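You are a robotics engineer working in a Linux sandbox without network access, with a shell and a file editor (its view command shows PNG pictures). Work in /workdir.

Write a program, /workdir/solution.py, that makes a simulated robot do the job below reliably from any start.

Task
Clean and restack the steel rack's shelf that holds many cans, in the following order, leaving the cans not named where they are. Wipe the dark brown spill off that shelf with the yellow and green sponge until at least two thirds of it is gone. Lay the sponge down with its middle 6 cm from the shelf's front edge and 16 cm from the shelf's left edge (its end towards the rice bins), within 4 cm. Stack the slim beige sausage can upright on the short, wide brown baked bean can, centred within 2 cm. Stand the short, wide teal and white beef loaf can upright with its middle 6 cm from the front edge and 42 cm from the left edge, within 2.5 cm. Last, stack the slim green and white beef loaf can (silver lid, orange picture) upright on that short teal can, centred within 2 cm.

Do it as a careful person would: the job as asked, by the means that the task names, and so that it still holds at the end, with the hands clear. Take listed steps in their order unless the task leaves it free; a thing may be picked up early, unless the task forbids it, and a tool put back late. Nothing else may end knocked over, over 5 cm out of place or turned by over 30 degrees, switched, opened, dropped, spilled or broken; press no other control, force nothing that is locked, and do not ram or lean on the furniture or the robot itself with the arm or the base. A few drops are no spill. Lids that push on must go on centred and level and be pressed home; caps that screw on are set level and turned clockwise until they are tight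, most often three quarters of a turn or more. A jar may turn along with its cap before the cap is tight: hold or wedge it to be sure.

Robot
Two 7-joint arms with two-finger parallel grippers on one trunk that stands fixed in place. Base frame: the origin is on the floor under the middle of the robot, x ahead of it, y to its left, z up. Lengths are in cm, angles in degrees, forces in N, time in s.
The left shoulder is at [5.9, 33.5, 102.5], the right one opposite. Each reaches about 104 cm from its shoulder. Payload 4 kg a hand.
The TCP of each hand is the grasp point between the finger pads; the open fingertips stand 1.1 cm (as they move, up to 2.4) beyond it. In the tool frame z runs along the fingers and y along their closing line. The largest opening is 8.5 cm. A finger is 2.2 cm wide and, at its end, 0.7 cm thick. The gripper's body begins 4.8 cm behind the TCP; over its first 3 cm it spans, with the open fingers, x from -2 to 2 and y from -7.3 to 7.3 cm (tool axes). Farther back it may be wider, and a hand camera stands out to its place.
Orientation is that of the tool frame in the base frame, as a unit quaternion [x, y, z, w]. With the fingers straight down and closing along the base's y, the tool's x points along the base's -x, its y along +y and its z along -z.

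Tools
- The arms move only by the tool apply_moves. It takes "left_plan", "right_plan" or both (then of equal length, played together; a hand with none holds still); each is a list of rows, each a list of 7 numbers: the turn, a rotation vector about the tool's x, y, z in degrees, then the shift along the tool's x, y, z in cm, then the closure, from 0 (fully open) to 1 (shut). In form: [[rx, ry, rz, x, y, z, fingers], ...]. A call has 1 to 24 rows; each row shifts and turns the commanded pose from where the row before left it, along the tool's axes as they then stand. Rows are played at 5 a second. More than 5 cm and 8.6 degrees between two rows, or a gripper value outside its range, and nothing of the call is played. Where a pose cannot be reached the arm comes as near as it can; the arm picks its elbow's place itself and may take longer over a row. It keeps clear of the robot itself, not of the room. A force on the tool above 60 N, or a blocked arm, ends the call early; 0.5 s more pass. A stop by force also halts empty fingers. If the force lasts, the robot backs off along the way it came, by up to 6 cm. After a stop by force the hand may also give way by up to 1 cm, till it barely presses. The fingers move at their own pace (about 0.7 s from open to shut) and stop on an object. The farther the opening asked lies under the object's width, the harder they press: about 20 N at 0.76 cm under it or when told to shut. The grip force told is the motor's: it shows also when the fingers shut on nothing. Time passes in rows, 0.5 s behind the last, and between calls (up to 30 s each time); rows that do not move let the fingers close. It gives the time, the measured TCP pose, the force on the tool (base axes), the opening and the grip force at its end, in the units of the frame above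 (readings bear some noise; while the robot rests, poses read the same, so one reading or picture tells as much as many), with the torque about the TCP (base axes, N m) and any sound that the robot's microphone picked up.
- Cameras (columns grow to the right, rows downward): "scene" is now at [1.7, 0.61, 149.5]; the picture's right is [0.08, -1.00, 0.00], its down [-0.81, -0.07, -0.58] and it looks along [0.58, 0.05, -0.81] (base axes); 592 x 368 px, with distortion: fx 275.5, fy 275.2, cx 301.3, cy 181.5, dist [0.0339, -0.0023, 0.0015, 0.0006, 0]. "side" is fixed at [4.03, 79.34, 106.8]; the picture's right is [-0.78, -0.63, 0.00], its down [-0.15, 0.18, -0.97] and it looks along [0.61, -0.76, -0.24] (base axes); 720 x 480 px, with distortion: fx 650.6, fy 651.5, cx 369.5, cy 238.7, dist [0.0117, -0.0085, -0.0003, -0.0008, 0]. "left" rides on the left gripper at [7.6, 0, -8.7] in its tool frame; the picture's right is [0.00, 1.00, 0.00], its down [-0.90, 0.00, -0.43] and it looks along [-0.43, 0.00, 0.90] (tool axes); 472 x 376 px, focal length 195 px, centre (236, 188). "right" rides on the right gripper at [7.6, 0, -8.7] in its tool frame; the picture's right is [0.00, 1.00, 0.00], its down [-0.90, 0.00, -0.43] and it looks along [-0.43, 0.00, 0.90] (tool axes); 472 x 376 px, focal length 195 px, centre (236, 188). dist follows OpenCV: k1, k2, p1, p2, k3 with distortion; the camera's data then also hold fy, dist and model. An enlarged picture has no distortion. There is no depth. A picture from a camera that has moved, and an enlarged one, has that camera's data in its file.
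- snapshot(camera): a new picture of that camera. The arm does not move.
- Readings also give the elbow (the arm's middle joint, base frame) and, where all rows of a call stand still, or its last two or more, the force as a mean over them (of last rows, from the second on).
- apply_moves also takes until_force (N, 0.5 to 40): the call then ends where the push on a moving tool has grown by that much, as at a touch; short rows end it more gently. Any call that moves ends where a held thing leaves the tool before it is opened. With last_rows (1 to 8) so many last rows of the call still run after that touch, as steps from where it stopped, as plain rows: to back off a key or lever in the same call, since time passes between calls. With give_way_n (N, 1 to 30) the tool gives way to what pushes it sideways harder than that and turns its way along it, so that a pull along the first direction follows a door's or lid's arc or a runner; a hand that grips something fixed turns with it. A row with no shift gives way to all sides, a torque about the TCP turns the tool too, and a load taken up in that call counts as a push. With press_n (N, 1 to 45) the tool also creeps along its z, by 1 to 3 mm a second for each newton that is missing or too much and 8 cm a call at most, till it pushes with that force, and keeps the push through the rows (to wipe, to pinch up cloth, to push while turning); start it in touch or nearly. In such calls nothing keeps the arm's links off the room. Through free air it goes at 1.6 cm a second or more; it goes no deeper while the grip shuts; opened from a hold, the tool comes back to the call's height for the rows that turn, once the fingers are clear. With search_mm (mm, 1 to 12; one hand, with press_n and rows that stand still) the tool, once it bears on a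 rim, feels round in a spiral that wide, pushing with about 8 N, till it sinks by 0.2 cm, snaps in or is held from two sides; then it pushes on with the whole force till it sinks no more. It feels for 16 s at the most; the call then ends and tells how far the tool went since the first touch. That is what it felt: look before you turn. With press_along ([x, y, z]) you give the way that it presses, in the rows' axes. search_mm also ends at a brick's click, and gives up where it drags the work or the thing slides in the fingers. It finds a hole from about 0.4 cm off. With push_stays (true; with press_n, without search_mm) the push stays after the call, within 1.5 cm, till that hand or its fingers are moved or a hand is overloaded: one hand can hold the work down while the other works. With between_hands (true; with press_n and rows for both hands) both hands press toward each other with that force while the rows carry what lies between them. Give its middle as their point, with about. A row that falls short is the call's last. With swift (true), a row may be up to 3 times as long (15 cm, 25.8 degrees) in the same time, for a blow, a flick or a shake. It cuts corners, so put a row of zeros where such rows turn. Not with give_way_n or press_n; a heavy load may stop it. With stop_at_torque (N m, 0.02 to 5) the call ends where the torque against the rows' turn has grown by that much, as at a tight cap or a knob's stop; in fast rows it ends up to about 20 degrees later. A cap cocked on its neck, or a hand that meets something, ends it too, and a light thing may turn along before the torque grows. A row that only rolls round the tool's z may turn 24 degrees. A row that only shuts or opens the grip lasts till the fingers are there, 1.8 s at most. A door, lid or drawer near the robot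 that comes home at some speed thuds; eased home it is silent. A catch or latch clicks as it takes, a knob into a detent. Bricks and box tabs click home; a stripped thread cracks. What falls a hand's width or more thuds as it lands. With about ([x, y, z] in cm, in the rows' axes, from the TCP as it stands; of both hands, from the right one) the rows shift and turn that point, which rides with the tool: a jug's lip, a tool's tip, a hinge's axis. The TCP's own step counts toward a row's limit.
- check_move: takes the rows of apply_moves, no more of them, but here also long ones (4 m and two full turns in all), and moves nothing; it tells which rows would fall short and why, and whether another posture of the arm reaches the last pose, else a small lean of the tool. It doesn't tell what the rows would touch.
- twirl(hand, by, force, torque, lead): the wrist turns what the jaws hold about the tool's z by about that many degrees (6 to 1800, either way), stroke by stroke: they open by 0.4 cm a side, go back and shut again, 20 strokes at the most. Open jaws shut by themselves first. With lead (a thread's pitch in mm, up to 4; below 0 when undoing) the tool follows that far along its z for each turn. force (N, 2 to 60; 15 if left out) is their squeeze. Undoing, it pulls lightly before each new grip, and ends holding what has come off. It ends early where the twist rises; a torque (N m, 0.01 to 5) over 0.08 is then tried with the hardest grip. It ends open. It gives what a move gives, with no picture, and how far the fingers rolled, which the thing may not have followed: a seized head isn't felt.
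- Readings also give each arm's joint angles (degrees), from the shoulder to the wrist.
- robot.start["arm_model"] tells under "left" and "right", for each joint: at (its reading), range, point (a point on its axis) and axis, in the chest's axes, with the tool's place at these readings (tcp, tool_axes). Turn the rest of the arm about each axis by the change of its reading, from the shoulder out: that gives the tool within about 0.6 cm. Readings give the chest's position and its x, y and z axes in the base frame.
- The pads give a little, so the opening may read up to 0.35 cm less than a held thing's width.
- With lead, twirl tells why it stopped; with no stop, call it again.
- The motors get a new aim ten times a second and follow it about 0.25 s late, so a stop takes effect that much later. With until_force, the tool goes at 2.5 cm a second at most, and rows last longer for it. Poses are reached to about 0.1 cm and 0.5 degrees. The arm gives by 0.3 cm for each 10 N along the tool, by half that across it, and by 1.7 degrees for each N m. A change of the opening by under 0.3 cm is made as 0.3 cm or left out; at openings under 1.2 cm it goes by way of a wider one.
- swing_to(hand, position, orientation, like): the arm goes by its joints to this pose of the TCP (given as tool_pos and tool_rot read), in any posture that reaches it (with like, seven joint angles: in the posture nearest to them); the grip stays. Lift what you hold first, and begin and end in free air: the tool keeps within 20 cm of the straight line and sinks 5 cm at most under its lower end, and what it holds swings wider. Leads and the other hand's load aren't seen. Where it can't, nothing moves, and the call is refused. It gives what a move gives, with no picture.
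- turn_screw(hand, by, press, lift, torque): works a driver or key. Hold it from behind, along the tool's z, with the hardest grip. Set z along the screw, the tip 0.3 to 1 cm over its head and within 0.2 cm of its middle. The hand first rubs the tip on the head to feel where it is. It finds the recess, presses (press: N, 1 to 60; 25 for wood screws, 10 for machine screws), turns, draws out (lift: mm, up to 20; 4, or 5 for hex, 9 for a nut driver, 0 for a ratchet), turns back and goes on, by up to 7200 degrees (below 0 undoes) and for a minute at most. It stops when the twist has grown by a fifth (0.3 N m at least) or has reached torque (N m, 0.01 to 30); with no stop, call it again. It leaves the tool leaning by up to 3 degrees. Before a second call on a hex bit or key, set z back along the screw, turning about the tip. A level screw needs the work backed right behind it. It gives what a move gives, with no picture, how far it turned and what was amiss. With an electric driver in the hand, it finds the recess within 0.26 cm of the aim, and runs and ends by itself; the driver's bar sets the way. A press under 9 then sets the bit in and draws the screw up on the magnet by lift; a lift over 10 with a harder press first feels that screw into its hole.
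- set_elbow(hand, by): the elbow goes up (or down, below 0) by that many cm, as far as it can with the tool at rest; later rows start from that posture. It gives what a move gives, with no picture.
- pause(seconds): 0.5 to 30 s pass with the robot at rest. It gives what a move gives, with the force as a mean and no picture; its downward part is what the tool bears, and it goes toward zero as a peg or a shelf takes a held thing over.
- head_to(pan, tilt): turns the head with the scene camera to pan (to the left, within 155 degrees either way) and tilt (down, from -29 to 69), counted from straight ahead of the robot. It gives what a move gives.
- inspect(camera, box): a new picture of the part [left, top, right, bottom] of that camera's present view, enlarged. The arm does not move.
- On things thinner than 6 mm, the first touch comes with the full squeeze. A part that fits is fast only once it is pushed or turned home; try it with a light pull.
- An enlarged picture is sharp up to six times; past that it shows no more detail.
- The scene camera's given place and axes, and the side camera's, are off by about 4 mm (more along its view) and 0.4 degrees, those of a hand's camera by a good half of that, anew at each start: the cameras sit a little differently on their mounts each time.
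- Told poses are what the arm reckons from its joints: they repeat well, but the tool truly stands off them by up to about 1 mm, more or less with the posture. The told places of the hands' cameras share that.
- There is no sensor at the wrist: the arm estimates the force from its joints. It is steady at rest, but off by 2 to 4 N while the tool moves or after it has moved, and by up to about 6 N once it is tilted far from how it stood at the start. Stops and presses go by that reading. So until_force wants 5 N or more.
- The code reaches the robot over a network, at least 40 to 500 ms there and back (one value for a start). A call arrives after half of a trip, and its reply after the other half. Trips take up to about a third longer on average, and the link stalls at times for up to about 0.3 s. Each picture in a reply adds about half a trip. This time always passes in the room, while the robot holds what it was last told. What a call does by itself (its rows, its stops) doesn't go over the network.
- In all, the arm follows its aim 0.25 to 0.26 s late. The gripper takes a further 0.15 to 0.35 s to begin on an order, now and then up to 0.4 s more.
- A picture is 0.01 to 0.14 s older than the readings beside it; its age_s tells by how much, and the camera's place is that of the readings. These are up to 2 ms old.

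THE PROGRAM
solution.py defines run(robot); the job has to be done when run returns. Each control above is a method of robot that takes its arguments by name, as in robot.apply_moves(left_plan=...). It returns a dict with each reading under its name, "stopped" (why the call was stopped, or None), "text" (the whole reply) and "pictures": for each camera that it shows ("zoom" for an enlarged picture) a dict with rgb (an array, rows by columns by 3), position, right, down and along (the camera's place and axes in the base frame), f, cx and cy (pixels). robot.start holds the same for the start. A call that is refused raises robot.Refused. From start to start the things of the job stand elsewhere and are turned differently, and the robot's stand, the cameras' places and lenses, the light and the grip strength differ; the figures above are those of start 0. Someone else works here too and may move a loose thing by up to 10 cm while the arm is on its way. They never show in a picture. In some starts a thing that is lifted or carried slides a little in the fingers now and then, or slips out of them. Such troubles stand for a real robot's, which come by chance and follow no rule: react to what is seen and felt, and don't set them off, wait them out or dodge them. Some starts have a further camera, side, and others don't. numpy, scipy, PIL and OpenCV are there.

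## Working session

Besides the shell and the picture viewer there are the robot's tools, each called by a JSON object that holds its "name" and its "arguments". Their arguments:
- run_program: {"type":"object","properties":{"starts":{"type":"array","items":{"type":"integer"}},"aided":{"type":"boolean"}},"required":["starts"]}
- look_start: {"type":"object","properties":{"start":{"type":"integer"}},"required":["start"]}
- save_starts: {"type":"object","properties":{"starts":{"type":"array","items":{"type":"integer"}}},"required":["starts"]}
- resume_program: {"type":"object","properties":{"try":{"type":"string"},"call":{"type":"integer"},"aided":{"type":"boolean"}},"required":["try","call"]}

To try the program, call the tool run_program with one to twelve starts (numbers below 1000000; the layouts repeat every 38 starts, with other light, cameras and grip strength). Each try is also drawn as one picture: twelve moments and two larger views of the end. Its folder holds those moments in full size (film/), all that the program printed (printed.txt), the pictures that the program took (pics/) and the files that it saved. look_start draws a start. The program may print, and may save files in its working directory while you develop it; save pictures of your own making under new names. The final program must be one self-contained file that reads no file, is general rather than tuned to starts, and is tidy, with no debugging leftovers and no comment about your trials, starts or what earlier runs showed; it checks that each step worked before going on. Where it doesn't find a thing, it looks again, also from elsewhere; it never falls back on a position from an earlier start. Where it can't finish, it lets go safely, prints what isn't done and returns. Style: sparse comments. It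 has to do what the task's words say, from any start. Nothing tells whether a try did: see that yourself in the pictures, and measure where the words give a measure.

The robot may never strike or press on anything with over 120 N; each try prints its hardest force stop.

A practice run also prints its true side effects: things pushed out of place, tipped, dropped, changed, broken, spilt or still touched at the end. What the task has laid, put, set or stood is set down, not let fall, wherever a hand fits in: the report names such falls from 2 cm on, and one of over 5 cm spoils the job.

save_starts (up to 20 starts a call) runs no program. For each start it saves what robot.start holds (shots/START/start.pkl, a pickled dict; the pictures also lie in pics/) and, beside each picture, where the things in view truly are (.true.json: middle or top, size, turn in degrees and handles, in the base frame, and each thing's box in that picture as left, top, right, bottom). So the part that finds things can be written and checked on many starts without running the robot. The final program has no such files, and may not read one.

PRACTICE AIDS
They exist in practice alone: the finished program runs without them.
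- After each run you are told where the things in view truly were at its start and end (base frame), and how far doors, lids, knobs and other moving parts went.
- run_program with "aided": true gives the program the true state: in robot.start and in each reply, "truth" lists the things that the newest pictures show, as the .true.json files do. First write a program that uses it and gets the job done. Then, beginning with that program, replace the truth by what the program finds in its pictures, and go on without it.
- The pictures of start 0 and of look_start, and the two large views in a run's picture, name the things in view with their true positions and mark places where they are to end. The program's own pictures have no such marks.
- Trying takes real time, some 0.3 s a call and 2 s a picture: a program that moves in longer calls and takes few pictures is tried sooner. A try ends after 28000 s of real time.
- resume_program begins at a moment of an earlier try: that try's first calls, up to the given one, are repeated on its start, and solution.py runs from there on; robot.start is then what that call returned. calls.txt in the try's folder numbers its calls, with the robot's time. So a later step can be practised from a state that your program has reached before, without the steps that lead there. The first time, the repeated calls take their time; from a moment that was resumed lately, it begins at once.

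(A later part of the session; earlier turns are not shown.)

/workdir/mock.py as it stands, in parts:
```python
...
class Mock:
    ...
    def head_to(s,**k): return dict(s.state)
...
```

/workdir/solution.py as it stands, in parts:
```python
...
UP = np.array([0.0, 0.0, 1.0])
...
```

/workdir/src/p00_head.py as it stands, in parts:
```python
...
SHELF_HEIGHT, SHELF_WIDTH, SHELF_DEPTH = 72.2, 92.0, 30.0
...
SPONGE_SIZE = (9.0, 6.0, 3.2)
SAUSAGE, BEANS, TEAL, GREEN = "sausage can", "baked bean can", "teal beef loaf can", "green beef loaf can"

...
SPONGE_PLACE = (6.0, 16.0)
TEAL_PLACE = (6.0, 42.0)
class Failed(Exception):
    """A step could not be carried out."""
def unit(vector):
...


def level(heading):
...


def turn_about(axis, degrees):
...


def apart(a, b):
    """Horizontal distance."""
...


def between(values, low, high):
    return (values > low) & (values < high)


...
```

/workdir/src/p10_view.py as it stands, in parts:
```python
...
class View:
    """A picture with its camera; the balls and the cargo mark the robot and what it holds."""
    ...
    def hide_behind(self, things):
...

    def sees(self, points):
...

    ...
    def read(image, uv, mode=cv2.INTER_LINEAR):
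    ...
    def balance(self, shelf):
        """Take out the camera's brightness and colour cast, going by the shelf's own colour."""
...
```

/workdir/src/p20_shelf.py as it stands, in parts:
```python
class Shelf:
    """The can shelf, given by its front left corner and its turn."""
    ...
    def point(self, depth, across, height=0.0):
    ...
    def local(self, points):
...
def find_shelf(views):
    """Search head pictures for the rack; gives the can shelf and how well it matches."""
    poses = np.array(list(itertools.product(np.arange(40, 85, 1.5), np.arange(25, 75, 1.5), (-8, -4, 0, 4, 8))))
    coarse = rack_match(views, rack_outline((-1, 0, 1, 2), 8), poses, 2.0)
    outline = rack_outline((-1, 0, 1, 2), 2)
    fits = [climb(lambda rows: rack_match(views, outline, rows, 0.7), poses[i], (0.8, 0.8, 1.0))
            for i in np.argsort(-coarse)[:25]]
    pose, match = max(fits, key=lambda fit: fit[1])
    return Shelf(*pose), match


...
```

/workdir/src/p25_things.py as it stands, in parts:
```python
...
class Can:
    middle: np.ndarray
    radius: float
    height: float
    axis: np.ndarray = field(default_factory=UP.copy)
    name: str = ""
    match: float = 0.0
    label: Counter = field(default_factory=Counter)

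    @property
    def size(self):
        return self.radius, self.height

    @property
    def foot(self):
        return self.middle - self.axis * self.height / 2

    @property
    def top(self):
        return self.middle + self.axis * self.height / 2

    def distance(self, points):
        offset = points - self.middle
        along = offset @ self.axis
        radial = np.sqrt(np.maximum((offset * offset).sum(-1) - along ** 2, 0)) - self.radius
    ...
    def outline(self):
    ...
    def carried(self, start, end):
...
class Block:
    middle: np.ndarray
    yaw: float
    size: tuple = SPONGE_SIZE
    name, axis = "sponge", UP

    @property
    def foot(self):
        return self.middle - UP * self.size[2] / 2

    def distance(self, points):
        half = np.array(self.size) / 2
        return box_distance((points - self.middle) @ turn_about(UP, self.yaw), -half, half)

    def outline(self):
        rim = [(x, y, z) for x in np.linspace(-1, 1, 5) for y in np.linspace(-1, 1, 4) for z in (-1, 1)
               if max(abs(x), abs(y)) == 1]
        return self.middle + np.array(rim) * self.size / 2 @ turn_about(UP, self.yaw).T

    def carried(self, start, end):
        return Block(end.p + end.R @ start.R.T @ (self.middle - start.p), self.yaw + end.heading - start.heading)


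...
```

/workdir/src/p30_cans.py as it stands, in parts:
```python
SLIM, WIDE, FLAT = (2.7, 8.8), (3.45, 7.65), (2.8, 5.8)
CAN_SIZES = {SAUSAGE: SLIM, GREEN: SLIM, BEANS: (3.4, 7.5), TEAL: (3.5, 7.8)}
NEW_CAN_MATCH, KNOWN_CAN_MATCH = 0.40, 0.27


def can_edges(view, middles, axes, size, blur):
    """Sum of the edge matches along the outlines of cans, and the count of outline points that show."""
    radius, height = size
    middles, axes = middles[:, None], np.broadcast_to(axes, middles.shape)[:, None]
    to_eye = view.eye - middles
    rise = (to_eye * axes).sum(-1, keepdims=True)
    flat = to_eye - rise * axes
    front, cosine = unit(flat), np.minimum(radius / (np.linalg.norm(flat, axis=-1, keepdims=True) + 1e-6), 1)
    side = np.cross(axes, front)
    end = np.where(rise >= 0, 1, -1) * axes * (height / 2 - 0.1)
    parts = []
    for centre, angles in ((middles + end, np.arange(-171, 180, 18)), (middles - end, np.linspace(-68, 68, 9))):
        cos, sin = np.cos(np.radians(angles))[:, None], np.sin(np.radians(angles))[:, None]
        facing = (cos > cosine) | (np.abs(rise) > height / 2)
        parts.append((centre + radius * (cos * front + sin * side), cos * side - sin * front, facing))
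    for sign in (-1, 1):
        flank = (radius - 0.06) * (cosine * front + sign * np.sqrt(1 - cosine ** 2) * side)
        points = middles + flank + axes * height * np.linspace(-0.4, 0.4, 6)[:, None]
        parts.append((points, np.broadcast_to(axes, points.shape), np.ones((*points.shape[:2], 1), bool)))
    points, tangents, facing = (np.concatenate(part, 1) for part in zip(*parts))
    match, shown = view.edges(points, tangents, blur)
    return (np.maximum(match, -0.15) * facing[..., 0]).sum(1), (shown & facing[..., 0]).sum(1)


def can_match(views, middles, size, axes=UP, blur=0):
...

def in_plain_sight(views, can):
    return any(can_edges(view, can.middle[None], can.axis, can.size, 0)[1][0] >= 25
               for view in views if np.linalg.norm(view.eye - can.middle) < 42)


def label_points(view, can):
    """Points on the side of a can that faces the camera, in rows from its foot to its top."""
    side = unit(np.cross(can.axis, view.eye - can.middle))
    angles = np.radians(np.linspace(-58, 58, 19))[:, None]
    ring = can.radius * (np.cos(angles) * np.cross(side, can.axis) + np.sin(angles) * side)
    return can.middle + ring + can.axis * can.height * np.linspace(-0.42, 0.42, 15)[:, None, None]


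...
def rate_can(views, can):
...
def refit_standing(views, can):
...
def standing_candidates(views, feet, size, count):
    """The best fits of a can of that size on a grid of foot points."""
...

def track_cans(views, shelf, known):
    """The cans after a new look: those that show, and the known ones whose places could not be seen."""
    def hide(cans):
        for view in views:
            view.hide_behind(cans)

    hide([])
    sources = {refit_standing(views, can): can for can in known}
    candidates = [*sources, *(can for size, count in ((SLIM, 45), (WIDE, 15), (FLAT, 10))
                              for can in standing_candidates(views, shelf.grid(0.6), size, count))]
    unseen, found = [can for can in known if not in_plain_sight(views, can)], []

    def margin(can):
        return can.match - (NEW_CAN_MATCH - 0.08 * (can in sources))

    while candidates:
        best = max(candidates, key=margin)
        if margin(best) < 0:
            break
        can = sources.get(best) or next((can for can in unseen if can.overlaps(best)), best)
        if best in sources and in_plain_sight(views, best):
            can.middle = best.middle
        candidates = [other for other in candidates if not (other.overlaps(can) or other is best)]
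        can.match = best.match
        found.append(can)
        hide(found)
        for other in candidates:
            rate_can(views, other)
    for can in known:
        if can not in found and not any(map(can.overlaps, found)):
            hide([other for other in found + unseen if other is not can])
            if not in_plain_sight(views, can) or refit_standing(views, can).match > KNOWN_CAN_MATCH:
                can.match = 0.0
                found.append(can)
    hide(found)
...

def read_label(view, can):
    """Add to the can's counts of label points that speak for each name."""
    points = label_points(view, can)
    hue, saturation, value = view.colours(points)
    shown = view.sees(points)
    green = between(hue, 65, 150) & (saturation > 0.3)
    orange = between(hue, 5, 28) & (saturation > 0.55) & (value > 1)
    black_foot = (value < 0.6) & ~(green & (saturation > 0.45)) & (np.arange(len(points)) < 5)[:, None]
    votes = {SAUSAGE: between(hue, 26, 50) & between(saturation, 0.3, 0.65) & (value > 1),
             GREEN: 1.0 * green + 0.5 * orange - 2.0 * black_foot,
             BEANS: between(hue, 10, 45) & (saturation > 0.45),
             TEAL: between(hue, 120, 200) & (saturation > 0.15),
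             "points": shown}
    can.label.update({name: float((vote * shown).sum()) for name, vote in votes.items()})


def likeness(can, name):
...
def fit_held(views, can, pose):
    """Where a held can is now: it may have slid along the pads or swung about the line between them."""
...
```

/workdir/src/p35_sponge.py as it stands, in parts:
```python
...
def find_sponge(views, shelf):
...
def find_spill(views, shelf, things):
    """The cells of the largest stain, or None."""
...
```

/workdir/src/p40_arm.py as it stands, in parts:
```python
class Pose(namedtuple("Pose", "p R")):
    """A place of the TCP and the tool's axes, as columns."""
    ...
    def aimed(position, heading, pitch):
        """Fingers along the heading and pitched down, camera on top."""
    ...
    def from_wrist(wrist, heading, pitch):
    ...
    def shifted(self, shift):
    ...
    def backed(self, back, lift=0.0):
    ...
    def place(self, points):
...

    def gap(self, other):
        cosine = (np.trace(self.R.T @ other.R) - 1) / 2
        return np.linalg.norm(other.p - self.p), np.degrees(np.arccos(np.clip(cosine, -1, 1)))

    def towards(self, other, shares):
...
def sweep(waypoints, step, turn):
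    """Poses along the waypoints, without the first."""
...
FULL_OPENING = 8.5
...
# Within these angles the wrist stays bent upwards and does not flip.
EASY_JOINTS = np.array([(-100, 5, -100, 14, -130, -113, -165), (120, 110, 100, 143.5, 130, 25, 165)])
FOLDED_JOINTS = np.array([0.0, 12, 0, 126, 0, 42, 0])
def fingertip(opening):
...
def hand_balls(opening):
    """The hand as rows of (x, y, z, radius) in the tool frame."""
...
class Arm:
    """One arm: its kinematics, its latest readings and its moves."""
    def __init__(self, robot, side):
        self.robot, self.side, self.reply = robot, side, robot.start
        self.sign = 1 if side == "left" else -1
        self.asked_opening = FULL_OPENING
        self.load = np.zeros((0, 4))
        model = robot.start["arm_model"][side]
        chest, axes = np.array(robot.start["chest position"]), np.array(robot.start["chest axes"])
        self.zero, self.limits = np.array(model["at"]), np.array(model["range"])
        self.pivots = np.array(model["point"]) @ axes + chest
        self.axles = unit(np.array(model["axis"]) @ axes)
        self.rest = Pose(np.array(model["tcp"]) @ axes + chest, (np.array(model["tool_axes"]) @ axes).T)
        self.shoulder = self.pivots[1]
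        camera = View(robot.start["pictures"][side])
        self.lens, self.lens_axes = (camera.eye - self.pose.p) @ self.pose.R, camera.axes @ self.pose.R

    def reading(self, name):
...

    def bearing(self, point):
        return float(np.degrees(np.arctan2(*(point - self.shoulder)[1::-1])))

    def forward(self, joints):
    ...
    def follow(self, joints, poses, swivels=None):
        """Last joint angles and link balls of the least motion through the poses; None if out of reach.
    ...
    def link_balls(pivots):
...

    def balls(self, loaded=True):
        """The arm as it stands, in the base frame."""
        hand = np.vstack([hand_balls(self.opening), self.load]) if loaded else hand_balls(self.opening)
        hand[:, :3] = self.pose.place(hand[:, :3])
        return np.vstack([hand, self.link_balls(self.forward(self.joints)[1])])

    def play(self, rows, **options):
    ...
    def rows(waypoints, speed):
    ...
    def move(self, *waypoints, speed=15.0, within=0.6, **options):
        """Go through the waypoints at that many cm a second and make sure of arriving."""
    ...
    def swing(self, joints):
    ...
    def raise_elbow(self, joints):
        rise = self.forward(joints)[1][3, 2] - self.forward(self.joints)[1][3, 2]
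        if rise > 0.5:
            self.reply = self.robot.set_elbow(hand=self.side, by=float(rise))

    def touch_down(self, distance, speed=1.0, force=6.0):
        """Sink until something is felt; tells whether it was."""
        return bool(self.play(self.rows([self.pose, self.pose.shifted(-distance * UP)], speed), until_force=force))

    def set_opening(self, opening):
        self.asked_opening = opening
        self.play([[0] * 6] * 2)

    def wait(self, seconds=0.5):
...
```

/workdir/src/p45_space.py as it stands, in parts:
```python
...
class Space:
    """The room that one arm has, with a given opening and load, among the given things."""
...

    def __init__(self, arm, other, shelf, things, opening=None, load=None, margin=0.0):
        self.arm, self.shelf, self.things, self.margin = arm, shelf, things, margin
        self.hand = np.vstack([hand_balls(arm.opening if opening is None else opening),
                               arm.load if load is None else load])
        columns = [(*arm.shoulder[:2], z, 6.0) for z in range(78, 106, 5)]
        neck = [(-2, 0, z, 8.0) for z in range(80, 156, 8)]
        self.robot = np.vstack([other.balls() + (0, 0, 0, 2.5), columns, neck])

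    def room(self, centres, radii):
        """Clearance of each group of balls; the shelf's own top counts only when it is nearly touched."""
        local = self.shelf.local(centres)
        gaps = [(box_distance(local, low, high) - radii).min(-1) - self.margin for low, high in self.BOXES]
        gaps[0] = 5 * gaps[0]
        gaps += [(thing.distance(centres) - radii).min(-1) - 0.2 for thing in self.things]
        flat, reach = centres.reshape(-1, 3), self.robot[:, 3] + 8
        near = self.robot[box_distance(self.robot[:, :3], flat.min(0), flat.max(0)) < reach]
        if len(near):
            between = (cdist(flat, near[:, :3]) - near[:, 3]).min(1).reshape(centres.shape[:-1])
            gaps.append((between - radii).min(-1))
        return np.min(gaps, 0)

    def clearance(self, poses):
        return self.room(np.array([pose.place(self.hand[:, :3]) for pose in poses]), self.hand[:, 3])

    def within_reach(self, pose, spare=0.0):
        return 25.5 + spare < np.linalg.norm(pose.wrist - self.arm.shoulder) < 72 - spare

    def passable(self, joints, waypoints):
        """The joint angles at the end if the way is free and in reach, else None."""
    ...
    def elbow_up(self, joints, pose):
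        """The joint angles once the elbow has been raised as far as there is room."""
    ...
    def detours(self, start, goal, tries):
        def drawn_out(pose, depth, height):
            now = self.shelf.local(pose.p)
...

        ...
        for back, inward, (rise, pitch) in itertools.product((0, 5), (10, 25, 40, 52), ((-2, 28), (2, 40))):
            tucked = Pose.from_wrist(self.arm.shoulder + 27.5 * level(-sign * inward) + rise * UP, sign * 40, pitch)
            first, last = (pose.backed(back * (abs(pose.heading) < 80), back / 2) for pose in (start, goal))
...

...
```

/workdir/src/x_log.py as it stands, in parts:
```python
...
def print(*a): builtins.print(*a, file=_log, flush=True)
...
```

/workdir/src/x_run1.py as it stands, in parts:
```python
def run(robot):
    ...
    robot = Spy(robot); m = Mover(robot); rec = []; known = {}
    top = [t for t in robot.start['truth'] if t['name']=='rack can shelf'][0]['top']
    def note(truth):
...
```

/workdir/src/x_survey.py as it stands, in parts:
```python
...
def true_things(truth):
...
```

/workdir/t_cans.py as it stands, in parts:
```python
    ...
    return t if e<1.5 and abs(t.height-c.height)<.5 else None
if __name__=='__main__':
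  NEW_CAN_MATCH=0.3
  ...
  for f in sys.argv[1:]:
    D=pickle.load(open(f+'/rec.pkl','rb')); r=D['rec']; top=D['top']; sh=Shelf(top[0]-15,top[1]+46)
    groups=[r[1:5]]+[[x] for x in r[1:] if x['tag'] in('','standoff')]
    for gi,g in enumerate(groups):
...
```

View /workdir/v/a.png

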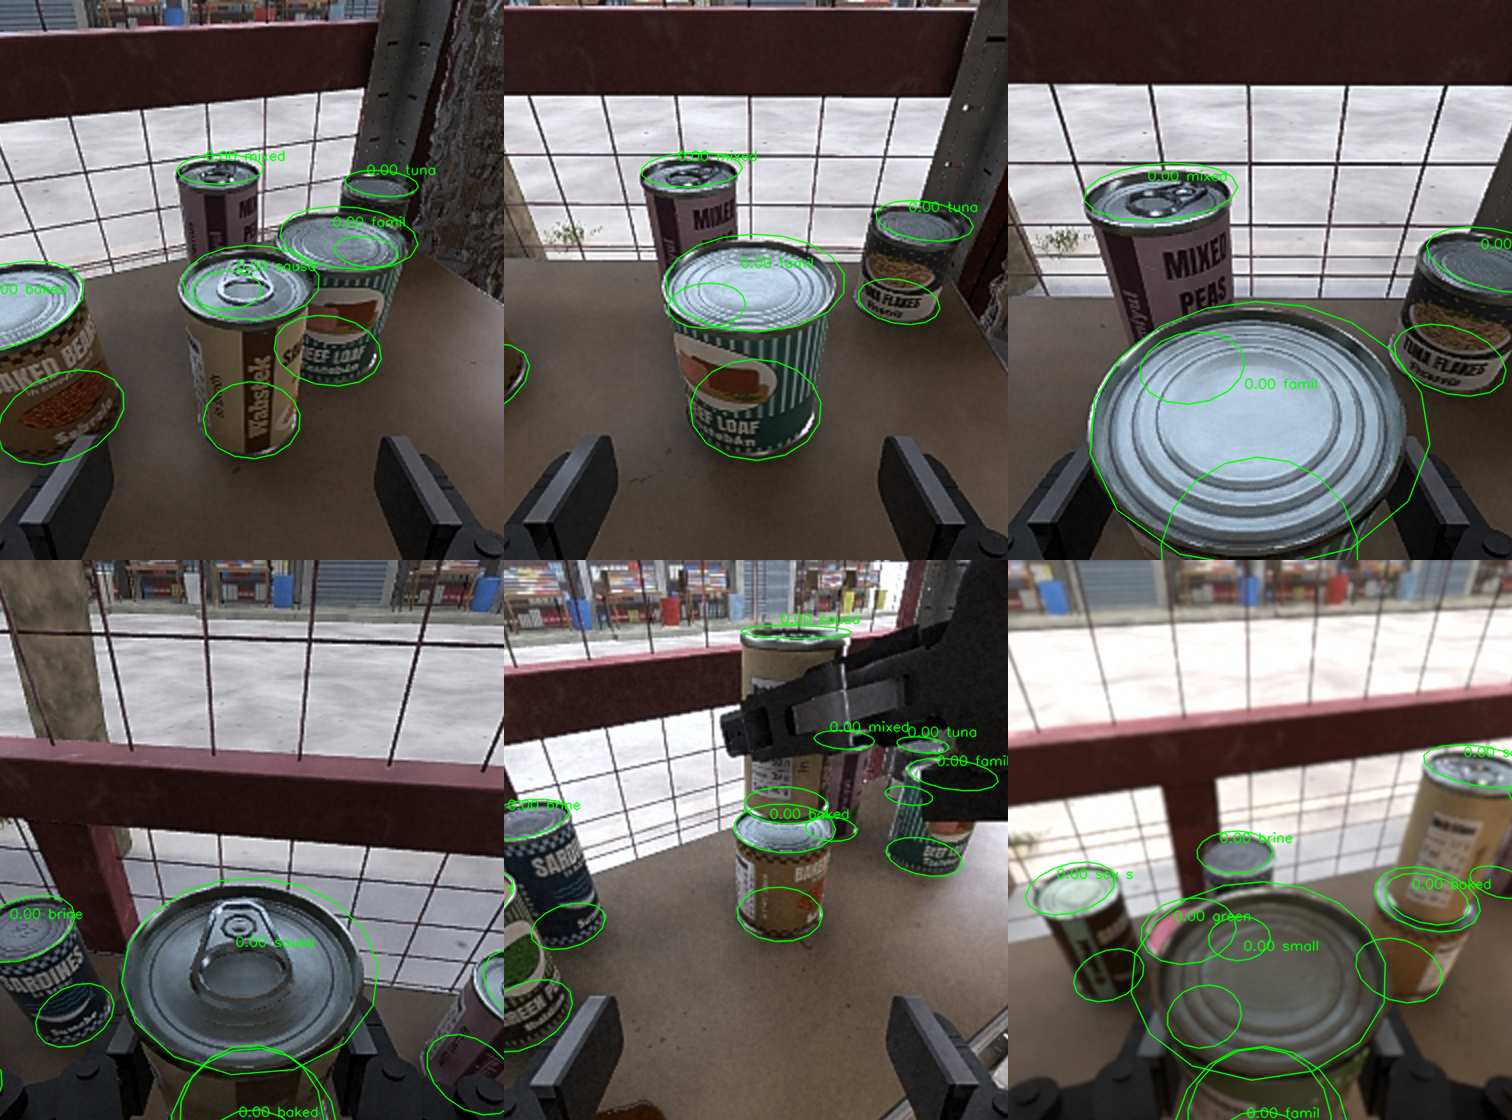

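```bash
cd /workdir; python - <<'E'
p='src/p30_cans.py'; s=open(p).read()
a=s.index('    end = np.where(rise'); b=s.index('    points, tangents, facing =')
s=s[:a]+'''    near_end = np.where(rise >= 0, 1, -1) * axes
    parts = []
    for end, sunk, inset, angles in RIMS:
        cos, sin = np.cos(np.radians(angles))[:, None], np.sin(np.radians(angles))[:, None]
        points = middles + end * near_end * (height / 2 - sunk) + (radius - inset) * (cos * front + sin * side)
        parts.append((points, cos * side - sin * front, (cos > cosine) | (np.abs(rise) > height / 2)))
    for sign in (-1, 1):
        flank = (radius - 0.13) * (cosine * front + sign * np.sqrt(1 - cosine ** 2) * side)
        points = middles + flank + axes * height * np.linspace(-0.4, 0.4, 7)[:, None]
        parts.append((points, np.broadcast_to(axes, points.shape), np.ones((*points.shape[:2], 1), bool)))
'''+s[b:]
s=s.replace("NEW_CAN_MATCH, KNOWN","""# Edges round a can: which end, how far from it, how far inside the radius, and at what angles from the camera.
RIMS = [(1, 0.05, 0.08, np.arange(-171, 180, 18)), (1, 0.35, 0.25, np.arange(126, 240, 18)),
        (1, 0.33, 0.1, np.arange(-54, 60, 18)), (-1, 0.05, 0.1, np.linspace(-68, 68, 11))]
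NEW_CAN_MATCH, KNOWN""")
open(p,'w').write(s)
E
cat > t_rim.py <<'E'
from t_cans import *
S=[]
for f in sys.argv[1:]:
    D=pickle.load(open(f+'/rec.pkl','rb')); r=D['rec']
    for x in r[1:]:
        if x['tag'] not in('','standoff','around','away'): continue
        v=View(x['pic'],x['balls']); cans=true_things(x['truth'])[0]; v.hide_behind([replace(c,middle=c.middle) for c in cans])
        for c in cans:
            if np.linalg.norm(c.middle-v.eye)<36:
                import copy; w=copy.copy(v); w.hide_behind([o for o in cans if o is not c])
                if can_edges(w,c.middle[None],UP,c.size,0)[1][0]>32: S.append((w,c))
def test():
    E=[]
    for v,c in S:
        k=refit_standing([v],c); u=unit((c.middle-v.eye)*(1,1,0)); E.append(((k.middle-c.middle)@u,k.match))
    E=np.array(E); print(len(E),np.percentile(E[:,0],[0,2,10,50,90,98,100]),'match',np.percentile(E[:,1],[0,2,10,50]))
A=np.arange(-171, 180, 18);B=np.arange(126, 240, 18);C=np.arange(-54, 60, 18);F=np.linspace(-68, 68, 11)
far=np.arange(63,300,18)
for RIMS in ([(1,.1,0,A),(-1,.1,0,F)],RIMS,[(1,.05,.08,far),(1,.35,.25,B),(1,.02,.2,C),(1,.33,.1,C),(-1,.05,.1,F)],[(1,.05,.08,far),(1,.4,.3,B),(1,.02,.2,C),(1,.36,.08,C),(-1,.0,.05,F)],[(1,.05,.08,far),(1,.35,.25,B),(1,.02,.2,C),(1,.33,.1,C),(-1,.05,.1,F),(-1,.35,.1,C)]): test()
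E
python t_rim.py runs/007_start{3,5} runs/008*
```

```text
292 [-1.6  -0.96 -0.56  0.2   0.63  1.08  1.37] match [0.44 0.48 0.53 0.63]
292 [-1.6  -0.96 -0.56  0.2   0.63  1.08  1.37] match [0.44 0.48 0.53 0.63]
292 [-1.6  -0.96 -0.56  0.2   0.63  1.08  1.37] match [0.44 0.48 0.53 0.63]
292 [-1.6  -0.96 -0.56  0.2   0.63  1.08  1.37] match [0.44 0.48 0.53 0.63]
292 [-1.6  -0.96 -0.56  0.2   0.63  1.08  1.37] match [0.44 0.48 0.53 0.63]
```

```bash
cd /workdir; sed -i 's/^for RIMS in/import t_cans\nfor t_cans.RIMS in/' t_rim.py; cat >> t_rim.py <<'E'
# response profile along the ray
xs=np.arange(-1.5,1.51,.25)
print(xs)
for lo,hi in((0,14),(14,22),(22,30),(30,36)):
    P=[can_match([v],c.middle+xs[:,None]*unit((c.middle-v.eye)*(1,1,0)),c.size) for v,c in S if lo<np.linalg.norm(c.middle-v.eye)<hi]
    print(len(P),np.mean(P,0),np.std(xs[np.argmax(P,1)]))
E
python t_rim.py runs/007_start{3,5} runs/008*;  python t_rim.py runs/007_start5 | head -3
```

```text
292 [-1.48 -0.86 -0.5   0.26  0.62  0.9   1.33] match [0.43 0.49 0.53 0.63]
292 [-1.6  -0.96 -0.56  0.2   0.63  1.08  1.37] match [0.44 0.48 0.53 0.63]
292 [-1.58 -1.02 -0.58  0.15  0.59  1.01  1.31] match [0.39 0.48 0.52 0.61]
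292 [-1.85 -0.98 -0.52  0.21  0.66  1.14  1.55] match [0.39 0.47 0.51 0.6 ]
292 [-1.58 -1.01 -0.58  0.14  0.63  1.04  1.38] match [0.39 0.47 0.51 0.61]
[-1.5  -1.25 -1.   -0.75 -0.5  -0.25  0.    0.25  0.5   0.75  1.    1.25  1.5 ]
15 [0.19 0.18 0.22 0.26 0.3  0.39 0.45 0.49 0.44 0.38 0.33 0.26 0.19] 0.23213980461973535
67 [0.19 0.22 0.26 0.31 0.35 0.38 0.43 0.47 0.42 0.36 0.31 0.26 0.23] 0.3611894041889571
111 [0.23 0.26 0.3  0.33 0.36 0.4  0.44 0.45 0.43 0.39 0.35 0.31 0.28] 0.4623759230289782
99 [0.29 0.31 0.34 0.38 0.42 0.46 0.48 0.47 0.45 0.41 0.37 0.33 0.3 ] 0.5995015444736937
56 [-1.38 -1.14 -0.71 -0.12  0.18  0.32  0.34] match [0.44 0.49 0.51 0.61]
56 [-1.6  -1.38 -0.91 -0.22  0.06  0.14  0.3 ] match [0.44 0.47 0.53 0.61]
56 [-1.58 -1.37 -0.77 -0.27  0.14  0.4   0.52] match [0.39 0.49 0.51 0.61]
```

```bash
cd /workdir; python - <<'E'
p='src/p30_cans.py'; s=open(p).read()
a=s.index('# Edges round a can'); b=s.index('\n\ndef can_edges')
s=s[:a]+"CAN_MATCH = 0.40\n"+s[b:]
a=s.index('    near_end = '); b=s.index('    for sign in (-1, 1):')
s=s[:a]+'''    end = np.where(rise >= 0, 1, -1) * axes * (height / 2 - 0.08)
    parts = []
    for centre, angles in ((middles + end, np.arange(-171, 180, 18)), (middles - end, np.linspace(-68, 68, 9))):
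        cos, sin = np.cos(np.radians(angles))[:, None], np.sin(np.radians(angles))[:, None]
        facing = (cos > cosine) | (np.abs(rise) > height / 2)
        parts.append((centre + (radius - 0.06) * (cos * front + sin * side), cos * side - sin * front, facing))
'''+s[b:]
s=s.replace("np.linspace(-0.4, 0.4, 7)","np.linspace(-0.4, 0.4, 6)")
a=s.index('def in_plain_sight'); b=s.index('def label_points')
s=s[:a]+'''def share_seen(view, can, farthest=58):
    near = np.linalg.norm(view.eye - can.middle) < farthest
    return near * can_edges(view, can.middle[None], can.axis, can.size, 0)[1][0] / 41


def seen_twice(views, can):
    return sum(share_seen(view, can) > 0.35 for view in views) >= 2


'''+s[b:]
a=s.index('def track_cans'); b=s.index('def read_label')
s=s[:a]+'''def track_cans(views, shelf, known):
    """The cans after a look from several places: those that show, and known ones whose places are hidden."""
    def hide(cans):
        for view in views:
            view.hide_behind(cans)

    found = []
    for can in known:
        hide([other for other in known if other is not can])
        fit = refit_standing(views, can) if seen_twice(views, can) else None
        if fit is None or fit.match > CAN_MATCH:
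            can.middle = (fit or can).middle
            found.append(can)
    hide(found)
    candidates = [can for size, count in ((SLIM, 45), (WIDE, 20), (FLAT, 10))
                  for can in standing_candidates(views, shelf.grid(0.6), size, count)]
    while True:
        candidates = [rate_can(views, can) for can in candidates
                      if seen_twice(views, can) and not any(map(can.overlaps, found))]
        best = max(candidates, key=lambda can: can.match, default=None)
        if best is None or best.match < CAN_MATCH:
            return found
        found.append(refit_standing(views, best))
        hide(found)


'''+s[b:]
open(p,'w').write(s)

p='src/p40_arm.py'; s=open(p).read()
s=s.replace("(120, 110, 100, 143.5, 130, 25, 165)","(120, 110, 100, 141, 130, 25, 165)")
s=s.replace("        self.load = np.zeros((0, 4))\n","        self.held = self.held_from = None\n")
s=s.replace('''    def bearing(self''','''    @property
    def cargo(self):
        return self.held and self.held.carried(self.held_from, self.pose)

    def hold(self, thing):
        self.held, self.held_from = thing, self.pose

    def bearing(self''')
s=s.replace('''    def balls(self, loaded=True):
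        """The arm as it stands, in the base frame."""
        hand = np.vstack([hand_balls(self.opening), self.load]) if loaded else hand_balls(self.opening)
        hand[:, :3] = self.pose.place(hand[:, :3])
        return np.vstack([hand, self.link_balls(self.forward(self.joints)[1])])
''','''    def balls(self):
        """The arm as it stands, in the base frame."""
        return np.vstack([self.pose.place_balls(hand_balls(self.opening)),
                          self.link_balls(self.forward(self.joints)[1])])
''')
s=s.replace('''    def gap(self, other):''','''    def place_balls(self, balls):
        return np.column_stack([self.place(balls[:, :3]), balls[:, 3]])

    def near(self, other, distance, angle):
        return all(np.less(self.gap(other), (distance, angle)))

    def gap(self, other):''')
s=s.replace("by=float(rise))","by=float(2 * rise))")
open(p,'w').write(s)

p='src/p45_space.py'; s=open(p).read()
a=s.index('    def __init__(self, arm, other'); b=s.index('    def room(')
s=s[:a]+'''    def __init__(self, arm, shelf, things, opening, load=(), other=None, margin=0.0):
        self.arm, self.shelf, self.things, self.margin = arm, shelf, things, margin
        self.hand = np.array([*hand_balls(opening), *load])
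        self.loaded = len(load) > 0
        column = [(*arm.shoulder[:2], z, 6.0) for z in range(78, 106, 5)]
        neck = [(-6, 0, z, 7.0) for z in range(80, 156, 8)]
        self.robot = np.array([*column, *neck, *(other.balls() + (0, 0, 0, 2.5) if other else ())])

'''+s[b:]
s=s.replace("25.5 + spare <","26.8 + spare <").replace("27.5 * level","28.2 * level")
s=s.replace('''        return self.room(np.array([pose.place(self.hand[:, :3]) for pose in poses]), self.hand[:, 3])
''','''        gaps = self.room(np.array([pose.place(self.hand[:, :3]) for pose in poses]), self.hand[:, 3])
        # A load stays over the shelf, in case it slips.
        return np.minimum(gaps, self.shelf.local([pose.p for pose in poses])[:, 0] - 2) if self.loaded else gaps
''')
open(p,'w').write(s)
E
cat > src/p50_mover.py <<'E'


class Mover:
    """Brings the two arms to and around the shelf."""

    def __init__(self, robot):
        self.robot = robot
        self.left, self.right = self.arms = Arm(robot, "left"), Arm(robot, "right")
        self.shelf, self.cans, self.sponge = None, [], None

    def other(self, arm):
        return self.right if arm is self.left else self.left

    def things(self, without=None):
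        return [thing for thing in (*self.cans, self.sponge) if thing and thing is not without]

    def space(self, arm):
        """The room that an empty hand has as things stand; an unseen shelf counts as full."""
        if self.cans:
            return Space(arm, self.shelf, self.things(), arm.opening, other=self.other(arm))
        unseen = Block(self.shelf.point(SHELF_DEPTH / 2, SHELF_WIDTH / 2, 5), self.shelf.yaw,
                       (SHELF_DEPTH, SHELF_WIDTH, 10))
        return Space(arm, self.shelf, [unseen], arm.opening, other=self.other(arm), margin=2.0)

    def workspace(self, arm, opening, without=None, load=()):
        """The room that an arm has once the other one has made way."""
        return Space(arm, self.shelf, self.things(without), opening, load)

    def draw_back(self, arm):
        """Take a hanging hand back in front of its shoulder."""
        home = arm.forward(FOLDED_JOINTS)[0].p
        arm.move(Pose(np.array([*home[:2], arm.pose.p[2]]), arm.pose.R), Pose(home, arm.pose.R), speed=20)

    def unfold(self, arm):
        """Roll the camera to the top, then raise the hand in the arm's own plane, short of the rack."""
        ahead = self.shelf.point(-7, SHELF_WIDTH / 2)[0] - arm.shoulder[0]
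        inward = max(np.degrees(np.arccos(min(ahead / 55, 1))), 15)
        position = arm.pivots[0] + 55 * level(-arm.sign * inward)
        arm.swing(FOLDED_JOINTS + (inward, 0, 0, 0, 0, 0, 0))
        arm.move(Pose.aimed((*position[:2], SHELF_HEIGHT + 13), -arm.sign * inward, 30), speed=20)

    def park(self, arm):
        """Turn the hand outwards, away from the rack and from the other arm."""
        goal = Pose.from_wrist(arm.shoulder + (29, -arm.sign * 3, 6), arm.sign * 88, 14)
        route = self.space(arm).route(arm.joints, arm.pose, goal, tries=1500)
        if route is None:
            raise Failed(f"no free way for the {arm.side} arm")
        self.drive(arm, route[0])

    def drive(self, arm, waypoints):
        """Take a planned way and raise the elbow at its end."""
        if not arm.pose.near(waypoints[-1], 0.3, 1.5):
            arm.move(*waypoints, speed=18)
            arm.raise_elbow(self.space(arm).elbow_up(arm.joints, arm.pose))

    def viewpoints(self, arm, targets, deepest):
        """Poses from which the hand camera sees the target points, the best first."""
        centre = targets.mean(0)
        across = 4 * round(self.shelf.local(centre)[1] / 4)
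        grid = itertools.product([depth for depth in (-13, -9, -5.5, -2, 2) if depth <= deepest],
                                 across + np.arange(-32, 33, 4), (10, 13), range(-60, 61, 12), (18, 26, 35))
        poses = [Pose.aimed(self.shelf.point(*place), heading, pitch) for *place, heading, pitch in grid]
        space = self.space(arm)
        poses = [pose for pose in poses if space.within_reach(pose, 1.0)]
        places, turns = np.array([pose.p for pose in poses]), np.array([pose.R for pose in poses])
        eyes = places + turns @ arm.lens
        seen = (targets - eyes[:, None]) @ turns @ arm.lens_axes.T
        x, y = (seen[..., k] / np.maximum(seen[..., 2], 0.1) for k in (0, 1))
        outside = np.maximum(np.maximum(np.abs(x) - 1.1, np.maximum(-0.9 - y, y - 0.15)), 0).max(1)
        rays = eyes[:, None, None] + (targets - eyes[:, None])[:, :, None] * np.linspace(0.4, 0.95, 8)[:, None]
        blocked = np.zeros(seen.shape[:2], bool)
        for thing in self.things():
            if apart(thing.middle, centre) > 2.5:
                blocked |= (thing.distance(rays) < 0).any(2)
        twist = np.array([abs(pose.heading - 0.7 * arm.bearing(pose.p)) for pose in poses])
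        cost = (8 * outside + 3 * blocked.mean(1) + 0.05 * np.abs(np.linalg.norm(eyes - centre, axis=1) - 24)
                + 0.5 * np.abs(x.mean(1)) + (twist / 75) ** 2 + 0.005 * np.linalg.norm(places - arm.pose.p, axis=1))
        for index in np.argsort(cost):
            if outside[index] < 0.4 and space.clearance([poses[index]])[0] > 0.8:
                yield poses[index]

    def face(self, arm, targets, keep_off=None, deepest=2, unlike=()):
        """Point the hand camera at the targets; tells whether it could.

        The arm stays clear of the keep_off balls, and the camera away from where it was for the unlike views."""
        space = self.space(arm)

        def clear(balls):
            return keep_off is None or (cdist(balls[:, :3], keep_off[:, :3])
                                        - balls[:, 3:] - keep_off[:, 3]).min() > 4

        poses = (pose for pose in self.viewpoints(arm, targets, deepest)
                 if all(apart(pose.place(arm.lens), view.eye) > 7 for view in unlike)
                 and clear(pose.place_balls(space.hand)))
        for pose in itertools.islice(poses, 40):
            route = space.route(arm.joints, arm.pose, pose, tries=15)
            if route and clear(arm.link_balls(arm.forward(space.elbow_up(route[1], pose))[1])):
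                self.drive(arm, route[0])
                return True
        return False

    def make_way(self, arm, waypoints, spot):
        """Take the other arm out of this one's way, if possible to where it can watch the spot."""
        poses, hand = sweep([arm.pose, *waypoints], 3, 6), hand_balls(FULL_OPENING)
        followed = arm.follow(arm.joints, poses)
        needed = np.vstack([pose.place_balls(hand) for pose in poses] + ([followed[1]] if followed else []))
        foot = np.array([*spot[:2], SHELF_HEIGHT])
        targets = np.array([foot + 5 * level(heading) for heading in range(0, 360, 60)] + [spot + 10 * UP])
        if not self.face(self.other(arm), targets, needed):
            self.park(self.other(arm))
E
cat > src/p55_transfer.py <<'E'


# The hand takes the approach and looks, then goes through the moves; the later poses and the spot
# tell where it will work after that.
Plan = namedtuple("Plan", "opening approach moves later spot")
Landing = namedtuple("Landing", "carry down away spot")

LIFT = 1.8
SPONGE_GRIP, TWIST_OPENING = 4.4, 3.4


def awkwardness(arm, pose, room):
    return 1.5 * np.exp(-room / 0.6) + ((pose.heading - 0.7 * arm.bearing(pose.p)) / 70) ** 2


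def loaded_space(mover, arm, pose, held, without=None):
    """The room for a hand that holds a thing; a can is allowed some slack for sliding down."""
    if isinstance(held, Block):
        points, opening, slack = held.outline(), SPONGE_GRIP, 0.5
    else:
        points, opening, slack = np.vstack([held.outline(), held.outline() - UP]), 2 * held.radius, 0.3
    load = np.column_stack([(points - pose.p) @ pose.R, np.full(len(points), slack)])
    return mover.workspace(arm, opening, without, load)


def plan_landing(mover, arm, joints, start, held, spots, without=None):
    """How to bring a thing, held as it is at start, upright onto the first of the spots that can be had."""
    tilt = np.cross(held.axis, UP)
    righting = turn_about(unit(tilt), np.degrees(np.arctan2(np.linalg.norm(tilt), held.axis[2])))
    loaded, empty = loaded_space(mover, arm, start, held, without), mover.workspace(arm, FULL_OPENING, without)
    retreats = [(6, 5), (1, 5)] if isinstance(held, Block) else [(held.radius + 5, 0), (held.radius + 2.5, 2)]
    for spot in spots:
        there, found = start.turned(righting, held.foot).shifted(spot - held.foot), []
        for turn in range(-120, 121, 8):
            down = there.turned(turn_about(UP, turn), spot)
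            away = next(filter(empty.within_reach, (down.backed(*retreat) for retreat in retreats)), None)
            if away and empty.within_reach(down):
                room = min(empty.clearance([down, away]).min(), loaded.clearance([down.shifted(LIFT * UP)])[0] * 5)
                if room > 0:
                    found.append((awkwardness(arm, down, room) + abs(turn) / 300 - apart(away.p, down.p) / 15,
                                  down, away))
        for _, down, away in sorted(found, key=lambda entry: entry[0])[:4]:
            route = loaded.route(joints, start, down.shifted(LIFT * UP), tries=30)
            if route and empty.passable(route[1], [down, away]) is not None:
                return Landing(route[0], down, away, spot)
    return None


def reachable(mover, arm, thing, choices, limit=60):
    """Of the choices (cost, opening, standoff, moves), those that the arm can carry out, the best first.

    Each comes as (opening, approach, moves, last joint angles)."""
    def cost(choice):
        return choice[0] + 0.15 * (not arm.pose.near(choice[2], 1.5, 4))

    for _, opening, standoff, moves in sorted(choices, key=cost)[:limit]:
        route = mover.workspace(arm, opening).route(arm.joints, arm.pose, standoff, tries=15)
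        if route:
            space = mover.workspace(arm, opening, thing)
            joints = space.passable(space.elbow_up(route[1], standoff), [standoff, *moves])
            if joints is not None:
                yield opening, route[0], moves, joints


def side_grasps(mover, arm, can):
    for opening in {FULL_OPENING, min(2 * can.radius + 1.8, FULL_OPENING)}:
        space = mover.workspace(arm, opening, can)
        for heading, pitch, below in itertools.product(range(-66, 67, 6), (14, 20, 26, 34), (3.8, 2.8, 1.9)):
            grasp = Pose.aimed(can.top - below * UP, heading, pitch)
            standoff = next(filter(space.within_reach, (grasp.backed(8, 2), grasp.backed(5.5, 3))), None)
            if standoff is None or not space.within_reach(grasp):
                continue
            if (can.distance(grasp.place(space.hand[:, :3])) - space.hand[:, 3]).min() < 0.35:
                continue
            room = space.clearance(standoff.towards(grasp, np.linspace(0, 1, 5))).min()
            if room > 0:
                cost = awkwardness(arm, grasp, room) + abs(pitch - 20) / 60 - 0.2 * below - 0.2 * opening
                yield cost, opening, standoff, [grasp]


def plan_can(mover, arm, can, spots):
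    for opening, approach, moves, joints in reachable(mover, arm, can, side_grasps(mover, arm, can)):
        lifted = moves[-1].shifted(LIFT * UP)
        landing = plan_landing(mover, arm, joints, lifted, can.carried(moves[-1], lifted), spots, can)
        if landing:
            return Plan(opening, approach, moves, [*landing.carry, landing.down, landing.away], landing.spot)
    return None


def tips_at(point, heading, pitch, opening):
    """The pose that puts the lowest edge of the fingertips at the point."""
    pose = Pose.aimed(point, heading, pitch)
    return pose.shifted(-pose.R @ (-1.1, 0, fingertip(opening)))


def sponge_standoff(space, pose, lift):
    poses = (pose.backed(back, lift) for back in (6, 3))
    return next((pose for pose in poses if space.within_reach(pose, 0.3) and space.clearance([pose])[0] > 0), None)


def sponge_grasps(mover, arm, sponge):
    """Ways to take the sponge across its width."""
    space = mover.workspace(arm, FULL_OPENING, mover.sponge)
    for skew, pitch, ahead in itertools.product((0, -5, 5, -10, 10), (45, 38, 32), (0.6, -0.8)):
        heading = half_turn(sponge.yaw + skew)
        grasp = tips_at(sponge.foot + ahead * level(heading) + 0.7 * UP, heading, pitch, SPONGE_GRIP)
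        standoff, moves = sponge_standoff(space, grasp, 5), [grasp.backed(1, 2.8), grasp]
        if abs(heading) < 70 and standoff and space.within_reach(moves[0], 0.5):
            room = space.clearance(moves).min()
            if room > 0.2:
                yield (awkwardness(arm, grasp, room) + (skew / 14) ** 2 - pitch / 60 - ahead / 5,
                       FULL_OPENING, standoff, moves)


def sponge_shifts(mover, arm, sponge):
    """Slides along the sponge's length, and turns after them, that leave it ready to be taken; the best first."""
    space, found = mover.workspace(arm, TWIST_OPENING, sponge), []
    for slide, turn in itertools.product((0, -3, 3, -6, 6, -9, 9), (0, -30, 30, -45, 45, -60, 60)):
        there = Block(sponge.middle + slide * level(sponge.yaw), sponge.yaw + turn)
        depth = mover.shelf.local(there.middle)[0]
        if not (slide or turn) or depth < min(3.5, mover.shelf.local(sponge.middle)[0] - 0.3):
            continue
        stages = [Block(there.middle, sponge.yaw + share * turn) for share in (0, 0.3, 0.6, 1.1)]
        stages += [Block(middle, sponge.yaw) for middle in np.linspace(sponge.middle, there.middle, 3)[1:]]
        room = space.room(np.array([stage.outline() + 3 * UP for stage in stages]), 0.0).min()
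        ease = min((choice[0] for choice in sponge_grasps(mover, arm, there)), default=None) if room > -0.3 else None
        if ease is not None:
            found.append((ease + abs(slide) / 8 + abs(turn) / 90 + np.exp(-room / 0.6)
                          + (half_turn(there.yaw) / 60) ** 2, there.middle - sponge.middle, turn))
    return [entry[1:] for entry in sorted(found, key=lambda entry: entry[0])]


def sponge_twists(mover, arm, sponge, slide, turn):
    """Ways to slide and turn the sponge under the pressing fingertips; it lags behind them."""
    space = mover.workspace(arm, TWIST_OPENING, sponge)
    for heading, pitch in itertools.product(range(-66, 67, 6), (50, 42, 35)):
        press = tips_at(sponge.foot + (SPONGE_SIZE[2] - 0.7) * UP, heading, pitch, TWIST_OPENING)
        turned = [press.shifted(slide).turned(turn_about(UP, angle), sponge.middle + slide)
                  for angle in np.linspace(0, turn + 10 * np.sign(turn), 4)]
        standoff = sponge_standoff(space, press, 3)
        moves = [press.shifted(2 * UP), press, *turned, turned[-1].shifted(3 * UP)]
        if standoff and abs(turned[-1].heading) < 70 and all(map(space.within_reach, moves)):
            room = space.clearance(moves).min()
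            if room > 0.2:
                yield (awkwardness(arm, press, room) + awkwardness(arm, turned[-1], room) - pitch / 60,
                       TWIST_OPENING, standoff, moves)


def plan_sponge(mover, arm, sponge, spot):
    """A plan to take the sponge or, where the hand does not fit round it, to turn it first."""
    for opening, approach, moves, _ in reachable(mover, arm, sponge, sponge_grasps(mover, arm, sponge)):
        return Plan(opening, approach, moves, [], spot)
    for slide, turn in sponge_shifts(mover, arm, sponge)[:12]:
        twists = sponge_twists(mover, arm, sponge, slide, turn)
        for opening, approach, moves, _ in reachable(mover, arm, sponge, twists, 8):
            return Plan(opening, approach, moves, [], spot)
    return None


def plan_strokes(mover, arm, stained):
    """The way to the start of a stroke along the shelf over the stained points, and the stroke's end."""
    shelf, held, found = mover.shelf, arm.cargo, []
    space = loaded_space(mover, arm, arm.pose, held)
    depths, spans = shelf.local(stained)[:, :2].T
    stations = np.arange(spans.min() - 4, spans.max() + 4.5, 1.0)
    for yaw, shift in itertools.product(range(-40, 41, 10), (0, -1, 1, -2.5, 2.5)):
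        turned = arm.pose.turned(turn_about(UP, half_turn(shelf.yaw + yaw - held.yaw)), held.foot)
        depth = max((depths.min() + depths.max()) / 2 + shift, 3.5)
        poses = [turned.shifted(foot - held.foot) for foot in shelf.point(depth, stations, LIFT)]
        free = (space.clearance(poses) > 0.3) & [space.within_reach(pose, 0.5) for pose in poses]
        for is_free, run in itertools.groupby(zip(free, poses), key=lambda pair: pair[0]):
            run = [pose for _, pose in run]
            if is_free and len(run) > 5:
                reached = [held.carried(arm.pose, pose).distance(stained + (LIFT + 1) * UP) < -0.5 for pose in run]
                cost = (abs(yaw) / 300 + abs(shift) / 40 + awkwardness(arm, run[0], 9) / 10
                        - np.any(reached, 0).mean() - len(run) / 100)
                found.append((cost, *sorted((run[0], run[-1]), key=lambda pose: apart(pose.p, arm.pose.p))))
    for _, first, last in sorted(found, key=lambda entry: entry[0])[:12]:
        route = space.route(arm.joints, arm.pose, first, tries=60)
        if route and space.passable(route[1], [first, last]) is not None:
            return route[0], last
    return None
E
cat > src/p60_watch.py <<'E'


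class Watcher(Mover):
    """Keeps track of the shelf and of what is on it."""

    def view(self, pic, with_cargo=True):
        cargo = [arm.cargo for arm in self.arms if arm.held and with_cargo]
        view = View(pic, np.vstack([arm.balls() for arm in self.arms]), cargo)
        view.hide_behind(self.things())
        view.balance(self.shelf)
        return view

    def hand_view(self, arm, with_cargo=True):
        return self.view(self.robot.snapshot(camera=arm.side)["pictures"][arm.side], with_cargo)

    def head_view(self):
        return self.view(self.robot.snapshot(camera="scene")["pictures"]["scene"])

    def locate_shelf(self):
        views = [View(self.robot.start["pictures"]["scene"])]
        for pan, tilt in ((0, 44), (15, 54), (-15, 36)):
            self.robot.head_to(pan=pan, tilt=tilt)
            views.append(View(self.robot.snapshot(camera="scene")["pictures"]["scene"]))
            self.shelf, match = find_shelf(views[-2:])
            if match > 0.22:
                return
        raise Failed("the rack was not found")

    def scan(self, arm, middles, deepest):
        """Pictures, each from another place, of the stretches of shelf round these distances from its left edge."""
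        views = []
        for middle in middles:
            span = np.clip((middle - 14, middle + 14), 0, SHELF_WIDTH)
            targets = np.vstack([self.shelf.point(0, span), self.shelf.point(26, span, 9)])
            if self.face(arm, targets, deepest=deepest, unlike=views):
                views.append(self.hand_view(arm))
        return views

    def survey(self):
        self.locate_shelf()
        for arm in self.arms:
            self.draw_back(arm)
        self.unfold(self.right)
        views = self.scan(self.right, (52, 68, 80), -5)
        self.park(self.right)
        self.unfold(self.left)
        views += self.scan(self.left, (40, 24, 12), -5)
        self.shelf = refine_shelf(views, self.shelf)
        self.take_stock(views)
        return views

    def take_stock(self, views):
        self.cans = track_cans(views, self.shelf, self.cans)
        for view in views:
            view.balance(self.shelf)
            for can in self.cans:
                read_label(view, can)
        for name, size in CAN_SIZES.items():
            best = max((can for can in self.cans if not can.name), key=lambda can: likeness(can, name), default=None)
            if best and not self.known(name) and likeness(best, name) > LIKENESS[name]:
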